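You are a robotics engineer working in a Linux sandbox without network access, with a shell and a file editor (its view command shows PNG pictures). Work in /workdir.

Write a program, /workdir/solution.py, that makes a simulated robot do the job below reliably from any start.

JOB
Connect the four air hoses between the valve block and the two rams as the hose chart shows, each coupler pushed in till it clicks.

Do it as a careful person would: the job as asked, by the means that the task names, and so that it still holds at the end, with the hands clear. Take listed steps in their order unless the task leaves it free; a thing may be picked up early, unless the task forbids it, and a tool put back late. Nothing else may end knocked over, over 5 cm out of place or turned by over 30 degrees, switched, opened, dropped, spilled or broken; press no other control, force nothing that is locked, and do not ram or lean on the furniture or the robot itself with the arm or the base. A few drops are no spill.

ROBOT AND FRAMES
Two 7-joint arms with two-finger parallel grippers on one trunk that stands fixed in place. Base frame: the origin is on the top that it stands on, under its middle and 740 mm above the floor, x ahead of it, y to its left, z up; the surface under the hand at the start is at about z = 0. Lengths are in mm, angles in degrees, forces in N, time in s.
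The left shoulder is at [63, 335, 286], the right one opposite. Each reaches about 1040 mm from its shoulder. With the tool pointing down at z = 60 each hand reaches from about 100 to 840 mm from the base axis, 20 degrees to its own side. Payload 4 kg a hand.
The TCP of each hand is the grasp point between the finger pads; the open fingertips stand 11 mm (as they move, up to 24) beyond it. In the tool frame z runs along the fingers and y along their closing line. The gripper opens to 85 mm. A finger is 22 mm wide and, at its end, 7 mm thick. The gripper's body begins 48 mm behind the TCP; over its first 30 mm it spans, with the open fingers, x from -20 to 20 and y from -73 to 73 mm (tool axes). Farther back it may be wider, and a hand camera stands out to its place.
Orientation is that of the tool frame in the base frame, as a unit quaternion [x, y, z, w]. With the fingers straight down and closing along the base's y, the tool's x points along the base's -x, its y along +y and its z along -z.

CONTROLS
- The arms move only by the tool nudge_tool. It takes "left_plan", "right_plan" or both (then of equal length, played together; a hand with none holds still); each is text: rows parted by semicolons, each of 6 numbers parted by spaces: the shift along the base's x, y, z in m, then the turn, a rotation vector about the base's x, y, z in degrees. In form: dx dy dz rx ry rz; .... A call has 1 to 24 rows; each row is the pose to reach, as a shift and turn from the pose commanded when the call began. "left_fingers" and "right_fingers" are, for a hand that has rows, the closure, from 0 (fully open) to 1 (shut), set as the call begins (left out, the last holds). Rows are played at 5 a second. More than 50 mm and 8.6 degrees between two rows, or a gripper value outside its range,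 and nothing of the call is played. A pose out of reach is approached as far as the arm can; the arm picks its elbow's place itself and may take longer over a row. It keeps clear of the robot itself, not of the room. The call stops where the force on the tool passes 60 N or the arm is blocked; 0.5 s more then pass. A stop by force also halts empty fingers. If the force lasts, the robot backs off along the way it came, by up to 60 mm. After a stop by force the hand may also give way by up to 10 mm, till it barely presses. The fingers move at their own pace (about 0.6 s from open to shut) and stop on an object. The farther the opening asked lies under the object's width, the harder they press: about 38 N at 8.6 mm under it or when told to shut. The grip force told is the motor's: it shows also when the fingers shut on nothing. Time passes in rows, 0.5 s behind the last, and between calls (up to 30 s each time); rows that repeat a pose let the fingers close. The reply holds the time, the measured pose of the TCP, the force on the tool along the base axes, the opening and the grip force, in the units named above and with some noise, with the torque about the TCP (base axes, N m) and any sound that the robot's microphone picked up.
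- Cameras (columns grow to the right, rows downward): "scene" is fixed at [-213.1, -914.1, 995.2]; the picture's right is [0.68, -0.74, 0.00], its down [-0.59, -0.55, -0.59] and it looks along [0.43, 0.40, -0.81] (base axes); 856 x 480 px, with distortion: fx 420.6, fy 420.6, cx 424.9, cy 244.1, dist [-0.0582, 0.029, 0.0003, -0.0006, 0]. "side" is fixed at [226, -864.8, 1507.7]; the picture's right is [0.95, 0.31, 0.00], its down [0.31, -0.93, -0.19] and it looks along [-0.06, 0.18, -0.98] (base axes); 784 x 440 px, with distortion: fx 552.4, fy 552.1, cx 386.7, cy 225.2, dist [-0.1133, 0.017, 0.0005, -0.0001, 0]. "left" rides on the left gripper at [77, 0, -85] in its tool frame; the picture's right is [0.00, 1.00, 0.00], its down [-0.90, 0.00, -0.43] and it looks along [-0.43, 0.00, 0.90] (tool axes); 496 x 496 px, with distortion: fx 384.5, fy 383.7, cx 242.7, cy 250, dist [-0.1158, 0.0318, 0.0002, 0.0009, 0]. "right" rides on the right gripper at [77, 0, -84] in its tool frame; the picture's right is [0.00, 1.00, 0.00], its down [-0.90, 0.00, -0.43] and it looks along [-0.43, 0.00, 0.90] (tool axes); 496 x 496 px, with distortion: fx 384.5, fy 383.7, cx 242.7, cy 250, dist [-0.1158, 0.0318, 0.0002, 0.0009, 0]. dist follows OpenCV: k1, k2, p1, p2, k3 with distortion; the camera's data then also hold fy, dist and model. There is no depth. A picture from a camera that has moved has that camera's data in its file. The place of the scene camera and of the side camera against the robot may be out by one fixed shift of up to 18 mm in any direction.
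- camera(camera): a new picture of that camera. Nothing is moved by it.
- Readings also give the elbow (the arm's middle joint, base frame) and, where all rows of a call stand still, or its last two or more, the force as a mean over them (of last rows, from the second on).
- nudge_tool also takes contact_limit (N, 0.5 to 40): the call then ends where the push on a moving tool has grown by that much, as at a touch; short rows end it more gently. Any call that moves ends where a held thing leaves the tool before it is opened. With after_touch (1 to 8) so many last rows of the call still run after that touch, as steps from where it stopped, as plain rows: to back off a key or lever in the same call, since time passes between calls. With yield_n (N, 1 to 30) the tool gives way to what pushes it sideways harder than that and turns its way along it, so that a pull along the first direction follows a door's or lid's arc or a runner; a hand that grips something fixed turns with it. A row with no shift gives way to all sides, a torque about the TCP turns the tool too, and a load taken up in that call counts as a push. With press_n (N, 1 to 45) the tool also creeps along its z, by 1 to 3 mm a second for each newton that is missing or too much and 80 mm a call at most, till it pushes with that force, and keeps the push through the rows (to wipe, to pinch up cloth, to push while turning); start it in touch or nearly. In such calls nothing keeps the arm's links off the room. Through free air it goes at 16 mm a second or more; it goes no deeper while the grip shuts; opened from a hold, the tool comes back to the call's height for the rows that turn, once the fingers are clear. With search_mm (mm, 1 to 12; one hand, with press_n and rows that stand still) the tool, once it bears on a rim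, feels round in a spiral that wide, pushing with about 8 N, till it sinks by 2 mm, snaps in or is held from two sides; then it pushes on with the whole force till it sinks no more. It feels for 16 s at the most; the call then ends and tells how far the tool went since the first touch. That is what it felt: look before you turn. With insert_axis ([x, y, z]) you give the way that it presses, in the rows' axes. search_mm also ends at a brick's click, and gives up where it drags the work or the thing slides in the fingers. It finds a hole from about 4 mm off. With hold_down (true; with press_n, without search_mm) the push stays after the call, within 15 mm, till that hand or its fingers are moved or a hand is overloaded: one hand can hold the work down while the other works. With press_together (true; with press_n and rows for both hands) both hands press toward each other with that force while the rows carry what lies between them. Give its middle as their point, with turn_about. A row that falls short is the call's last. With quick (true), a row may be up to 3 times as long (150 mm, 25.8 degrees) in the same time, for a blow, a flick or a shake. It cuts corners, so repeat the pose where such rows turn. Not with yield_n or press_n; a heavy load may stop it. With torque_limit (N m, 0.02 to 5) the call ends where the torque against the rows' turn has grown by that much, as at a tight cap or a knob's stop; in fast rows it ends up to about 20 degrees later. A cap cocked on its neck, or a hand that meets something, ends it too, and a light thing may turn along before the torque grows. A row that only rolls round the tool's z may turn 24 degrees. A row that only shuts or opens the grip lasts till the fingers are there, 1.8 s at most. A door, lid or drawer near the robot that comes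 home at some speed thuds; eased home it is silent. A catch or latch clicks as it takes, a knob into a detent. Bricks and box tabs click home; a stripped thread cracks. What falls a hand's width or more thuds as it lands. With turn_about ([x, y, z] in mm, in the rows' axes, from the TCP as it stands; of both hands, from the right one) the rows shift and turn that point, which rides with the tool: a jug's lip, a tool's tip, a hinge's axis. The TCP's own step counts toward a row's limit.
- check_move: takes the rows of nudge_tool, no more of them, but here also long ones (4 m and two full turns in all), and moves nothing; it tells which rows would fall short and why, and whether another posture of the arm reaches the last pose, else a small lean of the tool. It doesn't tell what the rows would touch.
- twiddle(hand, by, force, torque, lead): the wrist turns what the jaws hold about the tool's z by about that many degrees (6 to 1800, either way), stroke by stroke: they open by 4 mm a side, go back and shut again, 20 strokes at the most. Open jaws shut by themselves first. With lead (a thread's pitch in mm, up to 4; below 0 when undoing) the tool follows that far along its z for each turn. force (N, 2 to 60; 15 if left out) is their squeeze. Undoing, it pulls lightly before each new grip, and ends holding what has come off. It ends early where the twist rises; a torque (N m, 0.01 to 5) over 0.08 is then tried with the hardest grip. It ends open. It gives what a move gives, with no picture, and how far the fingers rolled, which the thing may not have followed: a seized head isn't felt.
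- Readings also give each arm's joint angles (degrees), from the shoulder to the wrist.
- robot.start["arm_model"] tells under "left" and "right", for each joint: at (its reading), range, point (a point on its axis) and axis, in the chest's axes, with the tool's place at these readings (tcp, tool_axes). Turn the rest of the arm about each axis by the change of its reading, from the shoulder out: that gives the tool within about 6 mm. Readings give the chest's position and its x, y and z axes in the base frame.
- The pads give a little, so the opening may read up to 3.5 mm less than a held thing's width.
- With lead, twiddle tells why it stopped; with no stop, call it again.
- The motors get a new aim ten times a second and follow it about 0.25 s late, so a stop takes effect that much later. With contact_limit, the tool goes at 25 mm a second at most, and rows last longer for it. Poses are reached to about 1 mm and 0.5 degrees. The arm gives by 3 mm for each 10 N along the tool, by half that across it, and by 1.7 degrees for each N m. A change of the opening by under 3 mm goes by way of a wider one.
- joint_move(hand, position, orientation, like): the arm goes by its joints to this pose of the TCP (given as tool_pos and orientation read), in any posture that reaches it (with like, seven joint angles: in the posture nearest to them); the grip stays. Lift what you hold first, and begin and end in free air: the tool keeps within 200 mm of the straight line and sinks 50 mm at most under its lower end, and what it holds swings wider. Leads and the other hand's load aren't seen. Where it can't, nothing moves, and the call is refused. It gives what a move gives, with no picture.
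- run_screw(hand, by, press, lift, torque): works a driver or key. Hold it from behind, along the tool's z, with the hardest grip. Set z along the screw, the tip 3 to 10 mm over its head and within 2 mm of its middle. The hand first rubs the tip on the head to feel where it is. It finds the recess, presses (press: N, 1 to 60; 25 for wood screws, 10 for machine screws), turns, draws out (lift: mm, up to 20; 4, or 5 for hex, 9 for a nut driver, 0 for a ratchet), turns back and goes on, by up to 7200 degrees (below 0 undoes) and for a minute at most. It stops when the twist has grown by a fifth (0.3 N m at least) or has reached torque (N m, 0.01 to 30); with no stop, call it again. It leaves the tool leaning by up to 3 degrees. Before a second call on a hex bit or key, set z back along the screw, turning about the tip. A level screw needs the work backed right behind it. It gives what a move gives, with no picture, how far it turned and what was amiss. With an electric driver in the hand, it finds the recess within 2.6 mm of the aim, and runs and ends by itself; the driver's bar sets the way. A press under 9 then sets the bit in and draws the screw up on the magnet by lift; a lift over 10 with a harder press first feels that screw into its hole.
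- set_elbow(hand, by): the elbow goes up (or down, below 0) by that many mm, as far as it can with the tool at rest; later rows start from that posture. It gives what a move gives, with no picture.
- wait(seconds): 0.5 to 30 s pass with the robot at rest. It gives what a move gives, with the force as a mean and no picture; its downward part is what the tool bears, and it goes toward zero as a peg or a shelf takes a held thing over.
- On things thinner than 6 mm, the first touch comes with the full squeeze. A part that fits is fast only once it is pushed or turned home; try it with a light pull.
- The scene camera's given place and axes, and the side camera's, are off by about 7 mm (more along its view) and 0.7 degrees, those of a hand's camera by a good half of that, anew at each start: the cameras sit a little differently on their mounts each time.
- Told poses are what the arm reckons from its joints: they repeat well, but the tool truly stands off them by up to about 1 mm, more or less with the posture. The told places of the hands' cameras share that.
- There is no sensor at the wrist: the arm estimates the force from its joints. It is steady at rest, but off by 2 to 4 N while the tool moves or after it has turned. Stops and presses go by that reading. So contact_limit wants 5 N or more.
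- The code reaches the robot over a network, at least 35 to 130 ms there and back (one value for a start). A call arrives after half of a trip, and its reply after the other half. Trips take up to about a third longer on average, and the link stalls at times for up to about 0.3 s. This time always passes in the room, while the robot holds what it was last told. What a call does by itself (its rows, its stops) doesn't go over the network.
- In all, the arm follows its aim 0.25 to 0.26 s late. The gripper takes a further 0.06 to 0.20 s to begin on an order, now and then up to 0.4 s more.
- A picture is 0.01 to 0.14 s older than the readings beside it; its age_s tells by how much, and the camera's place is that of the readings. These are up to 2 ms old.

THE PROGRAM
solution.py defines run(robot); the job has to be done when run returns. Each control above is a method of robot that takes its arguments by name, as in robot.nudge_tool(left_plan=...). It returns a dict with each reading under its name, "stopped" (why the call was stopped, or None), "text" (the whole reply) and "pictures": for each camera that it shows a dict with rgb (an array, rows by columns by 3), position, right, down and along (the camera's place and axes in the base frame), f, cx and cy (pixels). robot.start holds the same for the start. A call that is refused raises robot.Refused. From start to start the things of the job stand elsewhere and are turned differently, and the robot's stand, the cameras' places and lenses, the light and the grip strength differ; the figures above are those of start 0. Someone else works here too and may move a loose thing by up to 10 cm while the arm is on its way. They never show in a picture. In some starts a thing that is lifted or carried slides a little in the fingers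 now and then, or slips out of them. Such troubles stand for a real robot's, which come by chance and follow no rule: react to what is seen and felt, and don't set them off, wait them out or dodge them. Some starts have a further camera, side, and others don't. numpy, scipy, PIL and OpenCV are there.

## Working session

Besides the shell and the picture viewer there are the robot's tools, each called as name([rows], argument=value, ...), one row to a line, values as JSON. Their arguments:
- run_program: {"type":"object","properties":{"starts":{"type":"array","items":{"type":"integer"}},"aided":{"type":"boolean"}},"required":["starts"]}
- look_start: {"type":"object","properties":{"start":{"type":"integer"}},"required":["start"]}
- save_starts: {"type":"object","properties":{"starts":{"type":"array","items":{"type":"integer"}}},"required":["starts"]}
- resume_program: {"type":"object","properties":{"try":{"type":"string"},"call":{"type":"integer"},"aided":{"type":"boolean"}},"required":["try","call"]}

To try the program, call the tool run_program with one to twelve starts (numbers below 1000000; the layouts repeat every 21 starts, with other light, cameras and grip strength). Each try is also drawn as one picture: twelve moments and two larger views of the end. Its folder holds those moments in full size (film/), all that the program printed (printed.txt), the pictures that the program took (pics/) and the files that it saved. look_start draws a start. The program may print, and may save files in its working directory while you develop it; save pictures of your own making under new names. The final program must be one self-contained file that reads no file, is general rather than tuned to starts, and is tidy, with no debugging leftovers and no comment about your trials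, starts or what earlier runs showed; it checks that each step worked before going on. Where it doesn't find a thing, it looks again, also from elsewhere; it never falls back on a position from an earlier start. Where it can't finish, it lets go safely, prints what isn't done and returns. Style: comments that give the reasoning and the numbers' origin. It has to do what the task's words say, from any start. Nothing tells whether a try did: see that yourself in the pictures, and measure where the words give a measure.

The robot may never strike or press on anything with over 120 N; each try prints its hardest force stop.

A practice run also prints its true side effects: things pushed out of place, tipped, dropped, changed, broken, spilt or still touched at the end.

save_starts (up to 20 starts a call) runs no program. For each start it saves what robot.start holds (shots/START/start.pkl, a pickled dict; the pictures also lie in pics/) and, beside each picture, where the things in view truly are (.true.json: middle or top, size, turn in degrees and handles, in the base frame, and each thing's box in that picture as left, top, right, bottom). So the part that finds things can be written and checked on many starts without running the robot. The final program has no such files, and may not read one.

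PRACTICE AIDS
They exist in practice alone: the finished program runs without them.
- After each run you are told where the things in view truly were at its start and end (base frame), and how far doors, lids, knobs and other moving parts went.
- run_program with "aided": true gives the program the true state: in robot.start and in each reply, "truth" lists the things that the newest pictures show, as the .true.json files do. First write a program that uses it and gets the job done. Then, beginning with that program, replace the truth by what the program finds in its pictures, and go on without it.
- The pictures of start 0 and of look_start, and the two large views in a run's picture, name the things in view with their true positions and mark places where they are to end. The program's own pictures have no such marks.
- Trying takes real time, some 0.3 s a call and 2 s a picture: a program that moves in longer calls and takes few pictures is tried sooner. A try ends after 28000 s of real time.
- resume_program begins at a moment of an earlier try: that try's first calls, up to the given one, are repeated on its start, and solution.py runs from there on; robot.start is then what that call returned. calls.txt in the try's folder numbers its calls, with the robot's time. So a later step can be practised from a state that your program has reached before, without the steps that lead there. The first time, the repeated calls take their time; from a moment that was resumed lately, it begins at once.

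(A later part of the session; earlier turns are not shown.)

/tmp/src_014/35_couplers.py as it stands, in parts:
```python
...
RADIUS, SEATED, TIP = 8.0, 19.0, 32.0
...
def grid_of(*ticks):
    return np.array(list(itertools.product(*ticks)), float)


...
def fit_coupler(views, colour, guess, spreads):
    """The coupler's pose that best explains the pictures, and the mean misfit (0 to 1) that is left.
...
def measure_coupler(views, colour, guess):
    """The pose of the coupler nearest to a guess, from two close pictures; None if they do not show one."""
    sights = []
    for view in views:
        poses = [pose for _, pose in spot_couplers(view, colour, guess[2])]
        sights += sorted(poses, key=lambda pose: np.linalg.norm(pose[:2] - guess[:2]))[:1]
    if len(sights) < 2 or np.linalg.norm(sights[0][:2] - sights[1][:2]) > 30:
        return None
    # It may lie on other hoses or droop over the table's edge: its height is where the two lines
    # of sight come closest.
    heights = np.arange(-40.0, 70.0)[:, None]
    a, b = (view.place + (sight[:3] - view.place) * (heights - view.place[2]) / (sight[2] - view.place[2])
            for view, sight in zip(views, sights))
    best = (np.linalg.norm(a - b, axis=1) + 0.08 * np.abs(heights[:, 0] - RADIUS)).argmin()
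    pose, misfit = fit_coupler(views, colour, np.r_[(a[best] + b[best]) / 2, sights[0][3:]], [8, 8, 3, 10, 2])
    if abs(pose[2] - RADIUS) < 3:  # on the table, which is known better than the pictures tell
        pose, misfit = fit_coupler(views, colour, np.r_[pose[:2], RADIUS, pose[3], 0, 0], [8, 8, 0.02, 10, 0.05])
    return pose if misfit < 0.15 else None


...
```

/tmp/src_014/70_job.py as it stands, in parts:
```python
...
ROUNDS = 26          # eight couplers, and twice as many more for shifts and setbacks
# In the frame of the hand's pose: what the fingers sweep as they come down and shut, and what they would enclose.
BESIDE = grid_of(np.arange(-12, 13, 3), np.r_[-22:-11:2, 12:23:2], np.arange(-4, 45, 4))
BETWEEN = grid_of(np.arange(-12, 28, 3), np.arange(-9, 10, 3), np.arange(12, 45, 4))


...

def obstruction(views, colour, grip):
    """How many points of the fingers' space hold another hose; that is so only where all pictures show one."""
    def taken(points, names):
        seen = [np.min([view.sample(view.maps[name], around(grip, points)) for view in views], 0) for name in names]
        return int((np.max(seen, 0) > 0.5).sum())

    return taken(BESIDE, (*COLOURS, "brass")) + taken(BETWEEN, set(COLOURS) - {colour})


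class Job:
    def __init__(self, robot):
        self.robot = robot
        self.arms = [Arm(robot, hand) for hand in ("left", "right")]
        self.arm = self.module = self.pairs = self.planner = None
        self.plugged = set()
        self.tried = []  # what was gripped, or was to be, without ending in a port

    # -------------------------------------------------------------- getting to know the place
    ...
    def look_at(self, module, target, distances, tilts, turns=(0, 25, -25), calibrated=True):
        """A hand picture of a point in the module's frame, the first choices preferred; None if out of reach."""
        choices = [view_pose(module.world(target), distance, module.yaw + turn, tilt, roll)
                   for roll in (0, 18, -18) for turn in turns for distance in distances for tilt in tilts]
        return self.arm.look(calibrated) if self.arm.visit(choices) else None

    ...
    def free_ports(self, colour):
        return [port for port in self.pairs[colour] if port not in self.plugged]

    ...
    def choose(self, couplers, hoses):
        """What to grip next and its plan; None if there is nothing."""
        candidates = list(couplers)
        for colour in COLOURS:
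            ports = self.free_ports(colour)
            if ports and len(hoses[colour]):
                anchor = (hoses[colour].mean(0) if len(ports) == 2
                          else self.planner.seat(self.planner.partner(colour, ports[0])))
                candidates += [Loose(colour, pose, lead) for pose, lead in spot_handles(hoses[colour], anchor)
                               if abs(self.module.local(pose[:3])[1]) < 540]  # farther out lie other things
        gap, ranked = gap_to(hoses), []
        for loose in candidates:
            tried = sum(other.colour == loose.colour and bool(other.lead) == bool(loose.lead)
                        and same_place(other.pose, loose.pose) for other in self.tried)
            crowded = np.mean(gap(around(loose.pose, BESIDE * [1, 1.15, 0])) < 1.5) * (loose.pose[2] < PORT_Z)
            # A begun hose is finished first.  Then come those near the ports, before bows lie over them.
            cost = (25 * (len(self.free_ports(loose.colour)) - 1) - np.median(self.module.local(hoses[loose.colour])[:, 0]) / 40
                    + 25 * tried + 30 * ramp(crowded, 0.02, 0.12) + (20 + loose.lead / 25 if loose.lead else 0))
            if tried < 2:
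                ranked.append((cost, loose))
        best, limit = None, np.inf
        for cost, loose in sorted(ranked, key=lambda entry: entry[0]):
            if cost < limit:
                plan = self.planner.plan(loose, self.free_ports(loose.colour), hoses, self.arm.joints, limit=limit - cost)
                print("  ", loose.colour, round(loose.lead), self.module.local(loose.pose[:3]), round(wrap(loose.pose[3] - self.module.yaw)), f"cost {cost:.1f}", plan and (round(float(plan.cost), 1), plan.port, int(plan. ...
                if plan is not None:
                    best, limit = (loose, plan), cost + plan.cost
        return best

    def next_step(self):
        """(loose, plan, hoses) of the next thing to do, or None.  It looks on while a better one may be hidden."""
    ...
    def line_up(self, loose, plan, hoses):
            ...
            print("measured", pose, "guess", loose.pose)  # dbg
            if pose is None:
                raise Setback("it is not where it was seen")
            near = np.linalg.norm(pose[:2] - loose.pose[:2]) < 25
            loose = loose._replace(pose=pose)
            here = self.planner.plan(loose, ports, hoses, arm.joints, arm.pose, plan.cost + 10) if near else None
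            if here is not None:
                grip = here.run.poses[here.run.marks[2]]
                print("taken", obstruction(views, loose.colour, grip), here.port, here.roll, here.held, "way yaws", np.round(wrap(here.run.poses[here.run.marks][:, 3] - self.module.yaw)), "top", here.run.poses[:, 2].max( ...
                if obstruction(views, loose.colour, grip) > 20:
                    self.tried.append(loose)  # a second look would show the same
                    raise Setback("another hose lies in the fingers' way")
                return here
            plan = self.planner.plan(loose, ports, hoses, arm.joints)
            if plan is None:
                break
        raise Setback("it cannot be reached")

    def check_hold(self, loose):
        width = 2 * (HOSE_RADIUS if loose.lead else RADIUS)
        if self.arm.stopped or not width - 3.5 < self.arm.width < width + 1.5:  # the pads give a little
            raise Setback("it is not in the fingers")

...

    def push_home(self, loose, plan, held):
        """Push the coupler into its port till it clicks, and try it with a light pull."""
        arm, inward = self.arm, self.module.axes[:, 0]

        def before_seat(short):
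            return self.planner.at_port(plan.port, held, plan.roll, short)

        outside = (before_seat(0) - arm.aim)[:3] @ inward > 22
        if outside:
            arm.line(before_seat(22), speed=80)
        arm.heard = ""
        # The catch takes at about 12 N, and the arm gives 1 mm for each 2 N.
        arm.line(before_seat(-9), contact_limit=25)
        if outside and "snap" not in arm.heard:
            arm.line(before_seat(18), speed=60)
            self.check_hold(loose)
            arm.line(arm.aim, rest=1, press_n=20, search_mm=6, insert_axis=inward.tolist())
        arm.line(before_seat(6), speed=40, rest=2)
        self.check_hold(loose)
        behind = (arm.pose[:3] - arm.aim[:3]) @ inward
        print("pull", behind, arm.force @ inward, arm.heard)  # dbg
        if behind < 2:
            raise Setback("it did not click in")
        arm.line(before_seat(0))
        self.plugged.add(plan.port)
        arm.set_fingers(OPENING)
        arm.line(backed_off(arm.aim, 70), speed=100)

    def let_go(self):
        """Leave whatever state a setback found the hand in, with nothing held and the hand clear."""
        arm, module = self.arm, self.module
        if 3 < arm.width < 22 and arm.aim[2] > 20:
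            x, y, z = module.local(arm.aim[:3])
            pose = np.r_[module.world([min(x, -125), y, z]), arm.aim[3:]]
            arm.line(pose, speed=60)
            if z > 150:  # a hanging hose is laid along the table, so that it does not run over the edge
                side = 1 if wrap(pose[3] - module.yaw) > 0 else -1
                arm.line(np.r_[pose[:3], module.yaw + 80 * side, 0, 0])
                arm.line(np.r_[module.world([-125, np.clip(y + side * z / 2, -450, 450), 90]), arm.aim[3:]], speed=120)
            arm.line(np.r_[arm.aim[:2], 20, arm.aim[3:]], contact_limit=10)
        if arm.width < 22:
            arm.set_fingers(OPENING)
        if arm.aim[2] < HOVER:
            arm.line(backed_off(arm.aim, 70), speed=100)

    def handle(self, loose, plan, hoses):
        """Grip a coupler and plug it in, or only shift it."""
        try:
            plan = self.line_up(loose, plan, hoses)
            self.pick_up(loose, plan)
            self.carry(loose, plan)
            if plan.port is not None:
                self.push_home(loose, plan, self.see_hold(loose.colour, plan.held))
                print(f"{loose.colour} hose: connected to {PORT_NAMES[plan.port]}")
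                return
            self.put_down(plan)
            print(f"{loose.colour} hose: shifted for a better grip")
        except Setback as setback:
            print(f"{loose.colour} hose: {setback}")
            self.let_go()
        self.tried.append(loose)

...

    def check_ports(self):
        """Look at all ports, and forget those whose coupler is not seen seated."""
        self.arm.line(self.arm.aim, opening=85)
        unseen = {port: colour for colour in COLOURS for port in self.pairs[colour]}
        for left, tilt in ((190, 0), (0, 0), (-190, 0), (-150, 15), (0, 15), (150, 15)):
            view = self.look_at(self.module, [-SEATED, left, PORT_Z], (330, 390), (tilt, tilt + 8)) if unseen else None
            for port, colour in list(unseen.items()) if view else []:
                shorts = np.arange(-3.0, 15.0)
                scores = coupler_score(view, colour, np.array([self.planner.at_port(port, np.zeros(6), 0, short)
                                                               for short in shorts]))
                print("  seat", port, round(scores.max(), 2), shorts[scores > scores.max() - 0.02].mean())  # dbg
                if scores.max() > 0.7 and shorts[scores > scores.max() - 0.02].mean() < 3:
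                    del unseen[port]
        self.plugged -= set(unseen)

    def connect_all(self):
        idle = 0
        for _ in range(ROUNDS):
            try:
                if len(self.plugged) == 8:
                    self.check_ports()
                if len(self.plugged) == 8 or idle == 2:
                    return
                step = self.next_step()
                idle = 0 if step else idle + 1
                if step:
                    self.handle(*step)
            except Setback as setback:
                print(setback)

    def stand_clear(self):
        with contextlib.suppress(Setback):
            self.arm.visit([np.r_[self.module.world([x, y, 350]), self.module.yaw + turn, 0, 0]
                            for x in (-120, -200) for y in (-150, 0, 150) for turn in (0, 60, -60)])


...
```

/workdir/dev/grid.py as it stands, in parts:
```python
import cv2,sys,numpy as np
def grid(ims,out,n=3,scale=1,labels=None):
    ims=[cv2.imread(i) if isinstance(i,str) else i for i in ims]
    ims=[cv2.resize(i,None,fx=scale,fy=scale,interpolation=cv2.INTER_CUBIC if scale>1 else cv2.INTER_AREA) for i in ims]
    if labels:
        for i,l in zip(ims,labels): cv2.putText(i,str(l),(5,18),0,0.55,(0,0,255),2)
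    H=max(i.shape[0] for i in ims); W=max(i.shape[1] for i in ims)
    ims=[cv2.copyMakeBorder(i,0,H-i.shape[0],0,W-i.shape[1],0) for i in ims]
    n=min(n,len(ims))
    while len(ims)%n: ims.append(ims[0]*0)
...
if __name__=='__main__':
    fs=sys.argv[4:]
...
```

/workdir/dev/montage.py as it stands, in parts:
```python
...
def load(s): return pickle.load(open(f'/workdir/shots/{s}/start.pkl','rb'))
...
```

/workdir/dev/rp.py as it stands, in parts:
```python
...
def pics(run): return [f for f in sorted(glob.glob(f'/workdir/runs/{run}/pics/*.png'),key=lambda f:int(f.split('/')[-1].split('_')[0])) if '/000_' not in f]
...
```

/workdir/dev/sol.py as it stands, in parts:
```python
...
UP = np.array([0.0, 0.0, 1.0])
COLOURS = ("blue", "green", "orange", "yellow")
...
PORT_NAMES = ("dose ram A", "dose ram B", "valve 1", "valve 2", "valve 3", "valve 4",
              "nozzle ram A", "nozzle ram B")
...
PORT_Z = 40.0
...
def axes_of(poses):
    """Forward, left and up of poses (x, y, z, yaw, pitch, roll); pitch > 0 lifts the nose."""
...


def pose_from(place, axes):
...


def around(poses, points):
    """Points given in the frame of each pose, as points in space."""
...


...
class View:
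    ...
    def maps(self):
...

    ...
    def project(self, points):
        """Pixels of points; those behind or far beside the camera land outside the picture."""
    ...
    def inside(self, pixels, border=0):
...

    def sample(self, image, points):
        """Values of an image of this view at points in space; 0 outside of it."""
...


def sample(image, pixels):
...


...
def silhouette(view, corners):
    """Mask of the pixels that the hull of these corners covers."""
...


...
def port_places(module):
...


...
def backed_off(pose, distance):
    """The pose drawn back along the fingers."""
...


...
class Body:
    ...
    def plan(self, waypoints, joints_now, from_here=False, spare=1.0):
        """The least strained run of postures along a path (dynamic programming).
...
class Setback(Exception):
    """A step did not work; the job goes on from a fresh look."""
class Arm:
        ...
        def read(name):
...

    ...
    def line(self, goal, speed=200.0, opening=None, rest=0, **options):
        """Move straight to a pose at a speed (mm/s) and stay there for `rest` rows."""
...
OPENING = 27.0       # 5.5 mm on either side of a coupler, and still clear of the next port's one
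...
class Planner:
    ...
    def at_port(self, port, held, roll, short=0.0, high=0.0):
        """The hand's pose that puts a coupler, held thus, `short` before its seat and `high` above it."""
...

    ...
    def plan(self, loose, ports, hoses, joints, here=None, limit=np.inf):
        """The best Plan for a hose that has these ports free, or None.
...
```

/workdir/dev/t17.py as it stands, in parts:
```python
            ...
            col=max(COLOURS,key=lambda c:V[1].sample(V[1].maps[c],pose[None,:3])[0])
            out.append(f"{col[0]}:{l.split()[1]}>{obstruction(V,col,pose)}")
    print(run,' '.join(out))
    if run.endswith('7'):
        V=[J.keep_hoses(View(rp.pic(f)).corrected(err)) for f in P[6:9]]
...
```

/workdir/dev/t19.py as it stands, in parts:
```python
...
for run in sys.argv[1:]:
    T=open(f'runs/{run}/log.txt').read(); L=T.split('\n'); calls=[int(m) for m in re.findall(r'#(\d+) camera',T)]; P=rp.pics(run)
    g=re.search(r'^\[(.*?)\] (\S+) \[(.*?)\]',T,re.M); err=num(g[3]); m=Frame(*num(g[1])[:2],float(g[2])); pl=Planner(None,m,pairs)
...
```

```bash
cd /workdir; python3 - <<'E'
import sys,pickle,os; sys.path.insert(0,'dev'); import rp
for n in (191,202,204):
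    T=pickle.load(open(f'runs/014_start10/truth_{n}.pkl','rb'))
    print(n,[t for t in T if 'blue coupler' in str(t)])
P=rp.pics('014_start10'); import re
calls=[int(m) for m in re.findall(r'#(\d+) camera',open('runs/014_start10/log.txt').read())]
k=calls.index(191); os.system('python3 dev/grid.py view/a.png 3 1 '+' '.join([P[k],P[k+2],P[-3]]))
E
grep '#195' runs/014_start10/log.txt | cut -c150-; grep -h -B1 'heard: snap' runs/014_start*/log.txt | grep 'snap' | grep '#' | sed 's/.*p=//; s/q=.*//' | head -50; grep -c 'search\|sank' runs/01[234]*/log.txt
```

```text
191 [{'name': 'blue coupler', 'centre': [308.0, -352.0, 40.0], 'size': [16.0, 16.0, 47.0], 'yaw': 76.0, 'tilt': 90, 'foot_top_z': [32.0, 48.0]}, {'name': 'blue coupler', 'centre': [274.0, -433.0, 102.0], 'size': [16.0, 16.0, 47.0], 'yaw': -61.0, 'tilt': 84, 'foot_top_z': [90.0, 114.0]}]
202 [{'name': 'blue coupler', 'centre': [308.0, -352.0, 40.0], 'size': [16.0, 16.0, 47.0], 'yaw': 70.0, 'tilt': 90, 'foot_top_z': [31.0, 48.0]}, {'name': 'blue coupler', 'centre': [304.0, -434.0, 40.0], 'size': [16.0, 16.0, 47.0], 'yaw': -92.0, 'tilt': 91, 'foot_top_z': [30.0, 49.0]}]
204 [{'name': 'blue coupler', 'centre': [308.0, -352.0, 40.0], 'size': [16.0, 16.0, 47.0], 'yaw': 70.0, 'tilt': 90, 'foot_top_z': [31.0, 48.0]}, {'name': 'blue coupler', 'centre': [304.0, -434.0, 40.0], 'size': [16.0, 16.0, 47.0], 'yaw': -92.0, 'tilt': 91, 'foot_top_z': [30.0, 49.0]}]
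ight hand): it sank and bears again, or is held from two sides; the commanded pose is now the measured one the right tool went since the first touch: [3.6, 0.0, 1.8] | stopped in row 2 (right hand): it sank and bears again, or is held from two sides; the commanded pose is now the measured one
[ 299.8 -567.5   57. ] F=[-15.7  -2.2   3.3] w=15.6 
[ 301.3 -732.2   57.2] F=[-10.5   0.2   3. ] w=15.6 
[ 301.  -477.7   57.1] F=[-11.8  -2.6   4.1] w=15.6 
[ 300.5 -648.2   56.8] F=[-12.1  -1.5   3.7] w=16.0 
[ 300.8 -354.5   57.1] F=[-12.5  -1.9   4.9] w=15.6 
[ 299.5 -263.    56.3] F=[-16.   -2.    4.4] w=15.6 
[ 300.2 -522.2   56.3] F=[-15.8  -2.1   2. ] w=16.0 
[ 301.8 -268.2   57.1] F=[-15.4  -1.8   2.8] w=15.6 
[ 302.5 -567.8   56.7] F=[-13.4  -1.3   1.9] w=15.5 
[ 301.7 -731.9   56.8] F=[-13.7   2.5   1.1] w=15.5 
[ 301.1 -477.4   56.8] F=[-14.2  -2.2   3.1] w=15.5 
[ 300.1 -647.8   57.5] F=[-16.4   0.1   6.1] w=16.0 
[ 302.5 -354.5   55.9] F=[-13.9  -3.2   0.7] w=15.5 
[ 301.  -435.2   56.9] F=[-17.   -4.3   2.3] w=15.5 
[ 300.7 -263.6   55.8] F=[-16.7   3.5   0.8] w=15.5 
[ 303.1 -518.1   56.2] F=[-15.6  -2.5   1. ] w=15.7 
[ 301.2 -682.7   56.5] F=[-12.5   0.8   1.4] w=15.7 
[ 303.7 -302.9   56.7] F=[-16.2  -0.1   4.9] w=15.7 
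[ 302.4 -382.6   60.4] F=[-13.1   0.6   3.4] w=15.7 
[ 301.3 -430.3   56.2] F=[-15.3  -4.4   3.6] w=15.7 
[ 301.1 -598.8   57. ] F=[-16.9   0.2   4.8] w=15.7 
[ 301.4 -213.2   57.2] F=[-14.7   2.8   4.9] w=15.7 
[ 301.9 -617.8   56.5] F=[-13.7  -1.7   0.1] w=15.6 
[ 301.1 -782.2   56.5] F=[-11.3  -0.8  -0.7] w=15.6 
[ 301.6 -527.4   57.8] F=[-17.3  -2.7   5.1] w=15.6 
[ 300.9 -697.8   56.9] F=[-18.    0.    2.6] w=15.6 
[ 299.1 -329.4   53.3] F=[-21.4  -6.1  -1.4] w=15.6 
[ 300.2 -572.4   56.8] F=[-16.6  -3.2   4.3] w=15.6 
[ 301.7 -404.7   56.7] F=[-14.5  -5.9   2.2] w=16.0 
[ 300.  -482.4   57. ] F=[-15.7  -5.1  -0.3] w=16.0 
[ 299.3 -568.4   56.8] F=[-14.1  -1.    2.2] w=15.6 
[ 301.2 -732.8   56.9] F=[-12.8   1.1   3. ] w=15.6 
[ 301.1 -478.1   57.2] F=[-16.   -3.5   4. ] w=15.6 
[ 300.4 -648.6   56.8] F=[-15.7  -0.6   3.5] w=15.6 
[ 302.3 -355.2   57.3] F=[-12.8  -3.    3.8] w=15.6 
[ 300.9 -263.7   56.6] F=[-20.5   7.1   1.3] w=15.6 
[ 301.6 -567.6   56.6] F=[-15.4  -1.3   1.2] w=15.6 
[ 301.1 -477.4   57.1] F=[-18.7  -3.7   8. ] w=15.6 
[ 301.2 -647.8   57.3] F=[-16.5  -1.5   4.9] w=16.0 
[ 301.4 -732.    56.8] F=[-13.    1.5   1.5] w=15.6 
[ 300.4 -263.1   56.3] F=[-14.4  -2.7   1.1] w=15.6 
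[ 302.1 -522.3   57.1] F=[-15.9  -5.5   4.2] w=15.6 
runs/012_start0/log.txt:1
runs/013_start1/log.txt:0
runs/013_start10/log.txt:0
runs/013_start12/log.txt:0
runs/013_start2/log.txt:0
runs/013_start3/log.txt:0
runs/013_start5/log.txt:0
runs/013_start6/log.txt:0
runs/013_start7/log.txt:0
runs/013_start8/log.txt:0
runs/013_start9/log.txt:0
runs/014_start10/log.txt:1
runs/014_start2/log.txt:0
runs/014_start3/log.txt:0
runs/014_start7/log.txt:0
runs/014_start8/log.txt:0
runs/014_start9/log.txt:0
```

View /workdir/view/a.png

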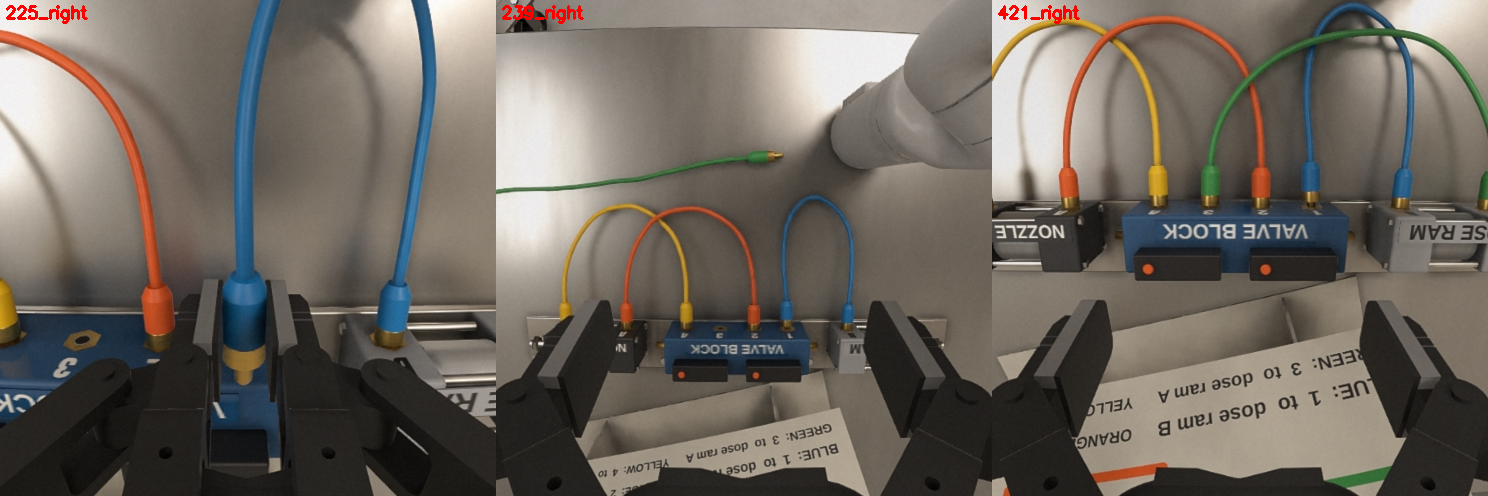

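```bash
cd /workdir; python3 - <<'E'
p='src/70_job.py'; s=open(p).read()
a=s.index('def obstruction'); b=s.index('class Job')
s=s[:a]+'''def obstruction(views, loose, grip):
    """How many points of the fingers' space hold another hose; that is so only where all pictures show one."""
    points, seen = around(grip, FINGER_SPACE), []
    for view in views:
        others = np.max([view.maps[name] for name in (*COLOURS, "brass") if name != loose.colour], 0)
        others *= view.maps[loose.colour] < 0.2
        others *= ~silhouette(view, around(loose.pose, grid_of((-15, TIP + 2), (-9.5, 9.5), (-7, 7)))) | bool(loose.lead)
        seen.append(view.sample(others, points))
    return int((np.min(seen, 0) > 0.5).sum())


'''+s[b:]
s=s.replace('''# In the frame of the hand's pose: what the fingers sweep as they come down and shut, and what they would enclose.
BESIDE = grid_of(np.arange(-12, 13, 3), np.r_[-22:-11:2, 12:23:2], np.arange(-4, 45, 4))
BETWEEN = grid_of(np.arange(-12, 28, 3), np.arange(-9, 10, 3), np.arange(12, 45, 4))
''','''# In the frame of the hand's pose: what the fingers sweep as they come down and shut, and what they would enclose.
BESIDE = grid_of(np.arange(-12, 13, 3), np.r_[-22:-11:2, 12:23:2], np.arange(-4, 45, 4))
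FINGER_SPACE = np.vstack([BESIDE, grid_of(np.arange(-12, 28, 3), np.arange(-9, 10, 3), np.arange(12, 45, 4))])
''')
s=s.replace('''print("taken", obstruction(views, loose.colour, grip),''','''print("taken", obstruction(views, loose, grip),''')
s=s.replace('''if obstruction(views, loose.colour, grip) > 20:''','''if obstruction(views, loose, grip) > 20 and not self.last_resort:''')
s=s.replace('''        self.tried = []  # what was gripped, or was to be, without ending in a port
''','''        self.tried = []  # what was gripped, or was to be, since a coupler last went into a port
        self.last_resort = False  # nothing lies free, so the fingers feel their way in between the hoses
''')
s=s.replace('''cost = (25 * (len(self.free_ports(loose.colour)) - 1)''','''cost = (45 * (len(self.free_ports(loose.colour)) - 1)''')
a=s.index('    def push_home'); b=s.index('    def let_go')
s=s[:a]+'''    def push_home(self, loose, plan, held):
        """Push the coupler into its port till it clicks, and try it with a light pull."""
        arm, (inward, left, _) = self.arm, self.module.axes.T
        seat, mouth = self.planner.at_port(plan.port, held, plan.roll), port_places(self.module)[plan.port]

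        def before_seat(short, turn=np.zeros(3)):
            rocked = Rotation.from_rotvec(turn, degrees=True).as_matrix()
            return pose_from(mouth + rocked @ (seat[:3] - mouth) - short * inward, rocked @ axes_of(seat))

        outside = (seat - arm.aim)[:3] @ inward > 22
        if outside:
            arm.line(before_seat(22), speed=80)
        arm.heard = ""
        # The catch takes at about 12 N, and the arm gives 1 mm for each 2 N.
        arm.line(before_seat(-10), contact_limit=25)
        if "snap" not in arm.heard and (seat - arm.pose)[:3] @ inward > 7:  # the nipple bears on the rim
            arm.line(before_seat(18), speed=60)
            self.check_hold(loose)
            arm.line(arm.aim, rest=1, press_n=20, search_mm=6, insert_axis=inward.tolist())
            found = (arm.pose - seat)[:3]
            if found @ inward < -7:
                raise Setback("it did not find its port")
            seat[:3] += found - (found @ inward) * inward
        # A coupler that stands askew sticks short of the catch; a firmer push with some rocking frees it.
        for turn in (0 * UP, 3 * UP, -3 * UP, 4 * left, -4 * left):
            if "snap" not in arm.heard:
                arm.line(before_seat(-16, turn), speed=40, rest=1)
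        arm.line(before_seat(6), speed=40, rest=2)
        self.check_hold(loose)
        behind = (arm.pose - arm.aim)[:3] @ inward
        print("pull", behind, arm.force @ inward, arm.heard)  # dbg
        if behind < 2:
            raise Setback("it did not hold in its port")
        arm.line(before_seat(-3))  # take up the catch's play again
        arm.line(before_seat(0), opening=OPENING, rest=3)
        arm.line(backed_off(arm.aim, 70), speed=100)
        # One that only sticks withstands the pull too.  Let go, the port lines it up for a second push.
        if outside and "snap" not in arm.heard:
            raise Setback("it did not click in")
        self.plugged.add(plan.port)

'''+s[b:]
s=s.replace('''                print(f"{loose.colour} hose: connected to {PORT_NAMES[plan.port]}")
''','''                print(f"{loose.colour} hose: connected to {PORT_NAMES[plan.port]}")
                self.tried, self.last_resort = [], False
''')
a=s.index('    def check_ports'); b=s.index('    def stand_clear')
s=s[:a]+'''    def check_ports(self):
        """Look at all ports, and forget those whose coupler is not seen seated."""
        self.arm.line(self.arm.aim, opening=85)
        unseen = {port: colour for colour in COLOURS for port in self.pairs[colour]}
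        for left, tilt in ((130, 0), (-130, 0), (-150, 15), (0, 15), (150, 15), (220, 0)):
            view = self.look_at(self.module, [-SEATED, left, PORT_Z], (330, 390), (tilt, tilt + 8)) if unseen else None
            for port, colour in list(unseen.items()) if view else []:
                seat = self.planner.seat(port)
                if view.inside(view.project(seat[:3]), 25):
                    pose, misfit = fit_coupler([view], colour, seat, [10, 0.3, 0.3, 1, 1])
                    short = (seat - pose)[:3] @ self.module.axes[:, 0]
                    print("  seat", port, round(misfit, 2), round(short, 1))  # dbg
                    # The catch has 3 mm of play; a coupler that has not reached it stands 5 mm out or more.
                    if misfit < 0.12 and abs(short) < 4.2:
                        del unseen[port]
        self.plugged -= set(unseen)

    def connect_all(self):
        for _ in range(ROUNDS):
            try:
                step = self.next_step() if len(self.plugged) < 8 else None
                if step:
                    self.handle(*step)
                    continue
                before = set(self.plugged)
                self.check_ports()
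                if len(self.plugged) == 8 or self.last_resort and self.plugged == before:
                    return
                self.tried, self.last_resort = [], self.plugged == before
            except Setback as setback:
                print(setback)

'''+s[b:]
s=s.replace('''        unseen = {port: colour for colour in COLOURS for port in self.pairs[colour]}''','''        unseen = {port: colour for colour in COLOURS for port in self.pairs[colour] if port in self.plugged}''')
s=s.replace('"""Look at all ports, and forget those whose coupler is not seen seated."""','"""Look at the plugged ports, and forget those whose coupler is not seen seated."""')
open(p,'w').write(s)

p='src/35_couplers.py'; s=open(p).read()
old=s[s.index('    if len(sights) < 2 or np.linalg.norm'):s.index('    if abs(pose[2] - RADIUS) < 3:')]
new='''    # Seen flat from behind a coupler hides its brass and is not spotted; then the fit starts from the guess.
    if len(sights) == 2 and np.linalg.norm(sights[0][:2] - sights[1][:2]) < 30:
        # It may lie on other hoses or droop over the table's edge: its height is where the two lines
        # of sight come closest.
        heights = np.arange(-40.0, 70.0)[:, None]
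        a, b = (view.place + (sight[:3] - view.place) * (heights - view.place[2]) / (sight[2] - view.place[2])
                for view, sight in zip(views, sights))
        best = (np.linalg.norm(a - b, axis=1) + 0.08 * np.abs(heights[:, 0] - RADIUS)).argmin()
        guess = np.r_[(a[best] + b[best]) / 2, sights[0][3:]]
    pose, misfit = fit_coupler(views, colour, guess, [8, 8, 3, 10, 2])
'''
s=s.replace(old,new)
open(p,'w').write(s)
E
sh dev/build.sh; sed -i 's/obstruction(V,col,pose)/obstruction(V,Loose(col,pose),pose)/' dev/t17.py; sed -i "s/if run.endswith('7')/if 0/" dev/t17.py; python3 dev/t17.py 014_start2 014_start3 014_start8 014_start9 014_start10
```

```text
014_start2 y:0>0 y:0>0 o:0>0 o:3>0 b:0>0 b:1>0 g:0>0 g:161>62
014_start3 y:0>0 y:0>0 b:0>0 b:2>0 o:0>0 o:0>0 g:0>0 g:186>34
014_start8 y:0>0 y:0>0 o:8>0 o:0>0 b:6>0 b:0>0 b:202>124 g:0>0 g:364>236 b:672>482
014_start9 y:0>0 y:269>362 o:7>7 o:0>0 b:55>0 y:0>0 y:277>216 g:25>28 y:0>0 y:0>0 g:0>0 g:0>0 g:1>0
014_start10 y:0>0 y:0>0 o:0>0 o:0>0 b:0>0 b:0>0 g:0>0 g:233>240 g:4>0 g:2>0 g:13>0 g:0>0
```

```bash
cd /workdir; (timeout 1500 sh -c 'sleep 240; top -b -n 1 | head -25 > /tmp/top.txt' > /dev/null 2>&1 &)
```

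```text
(no output)
```

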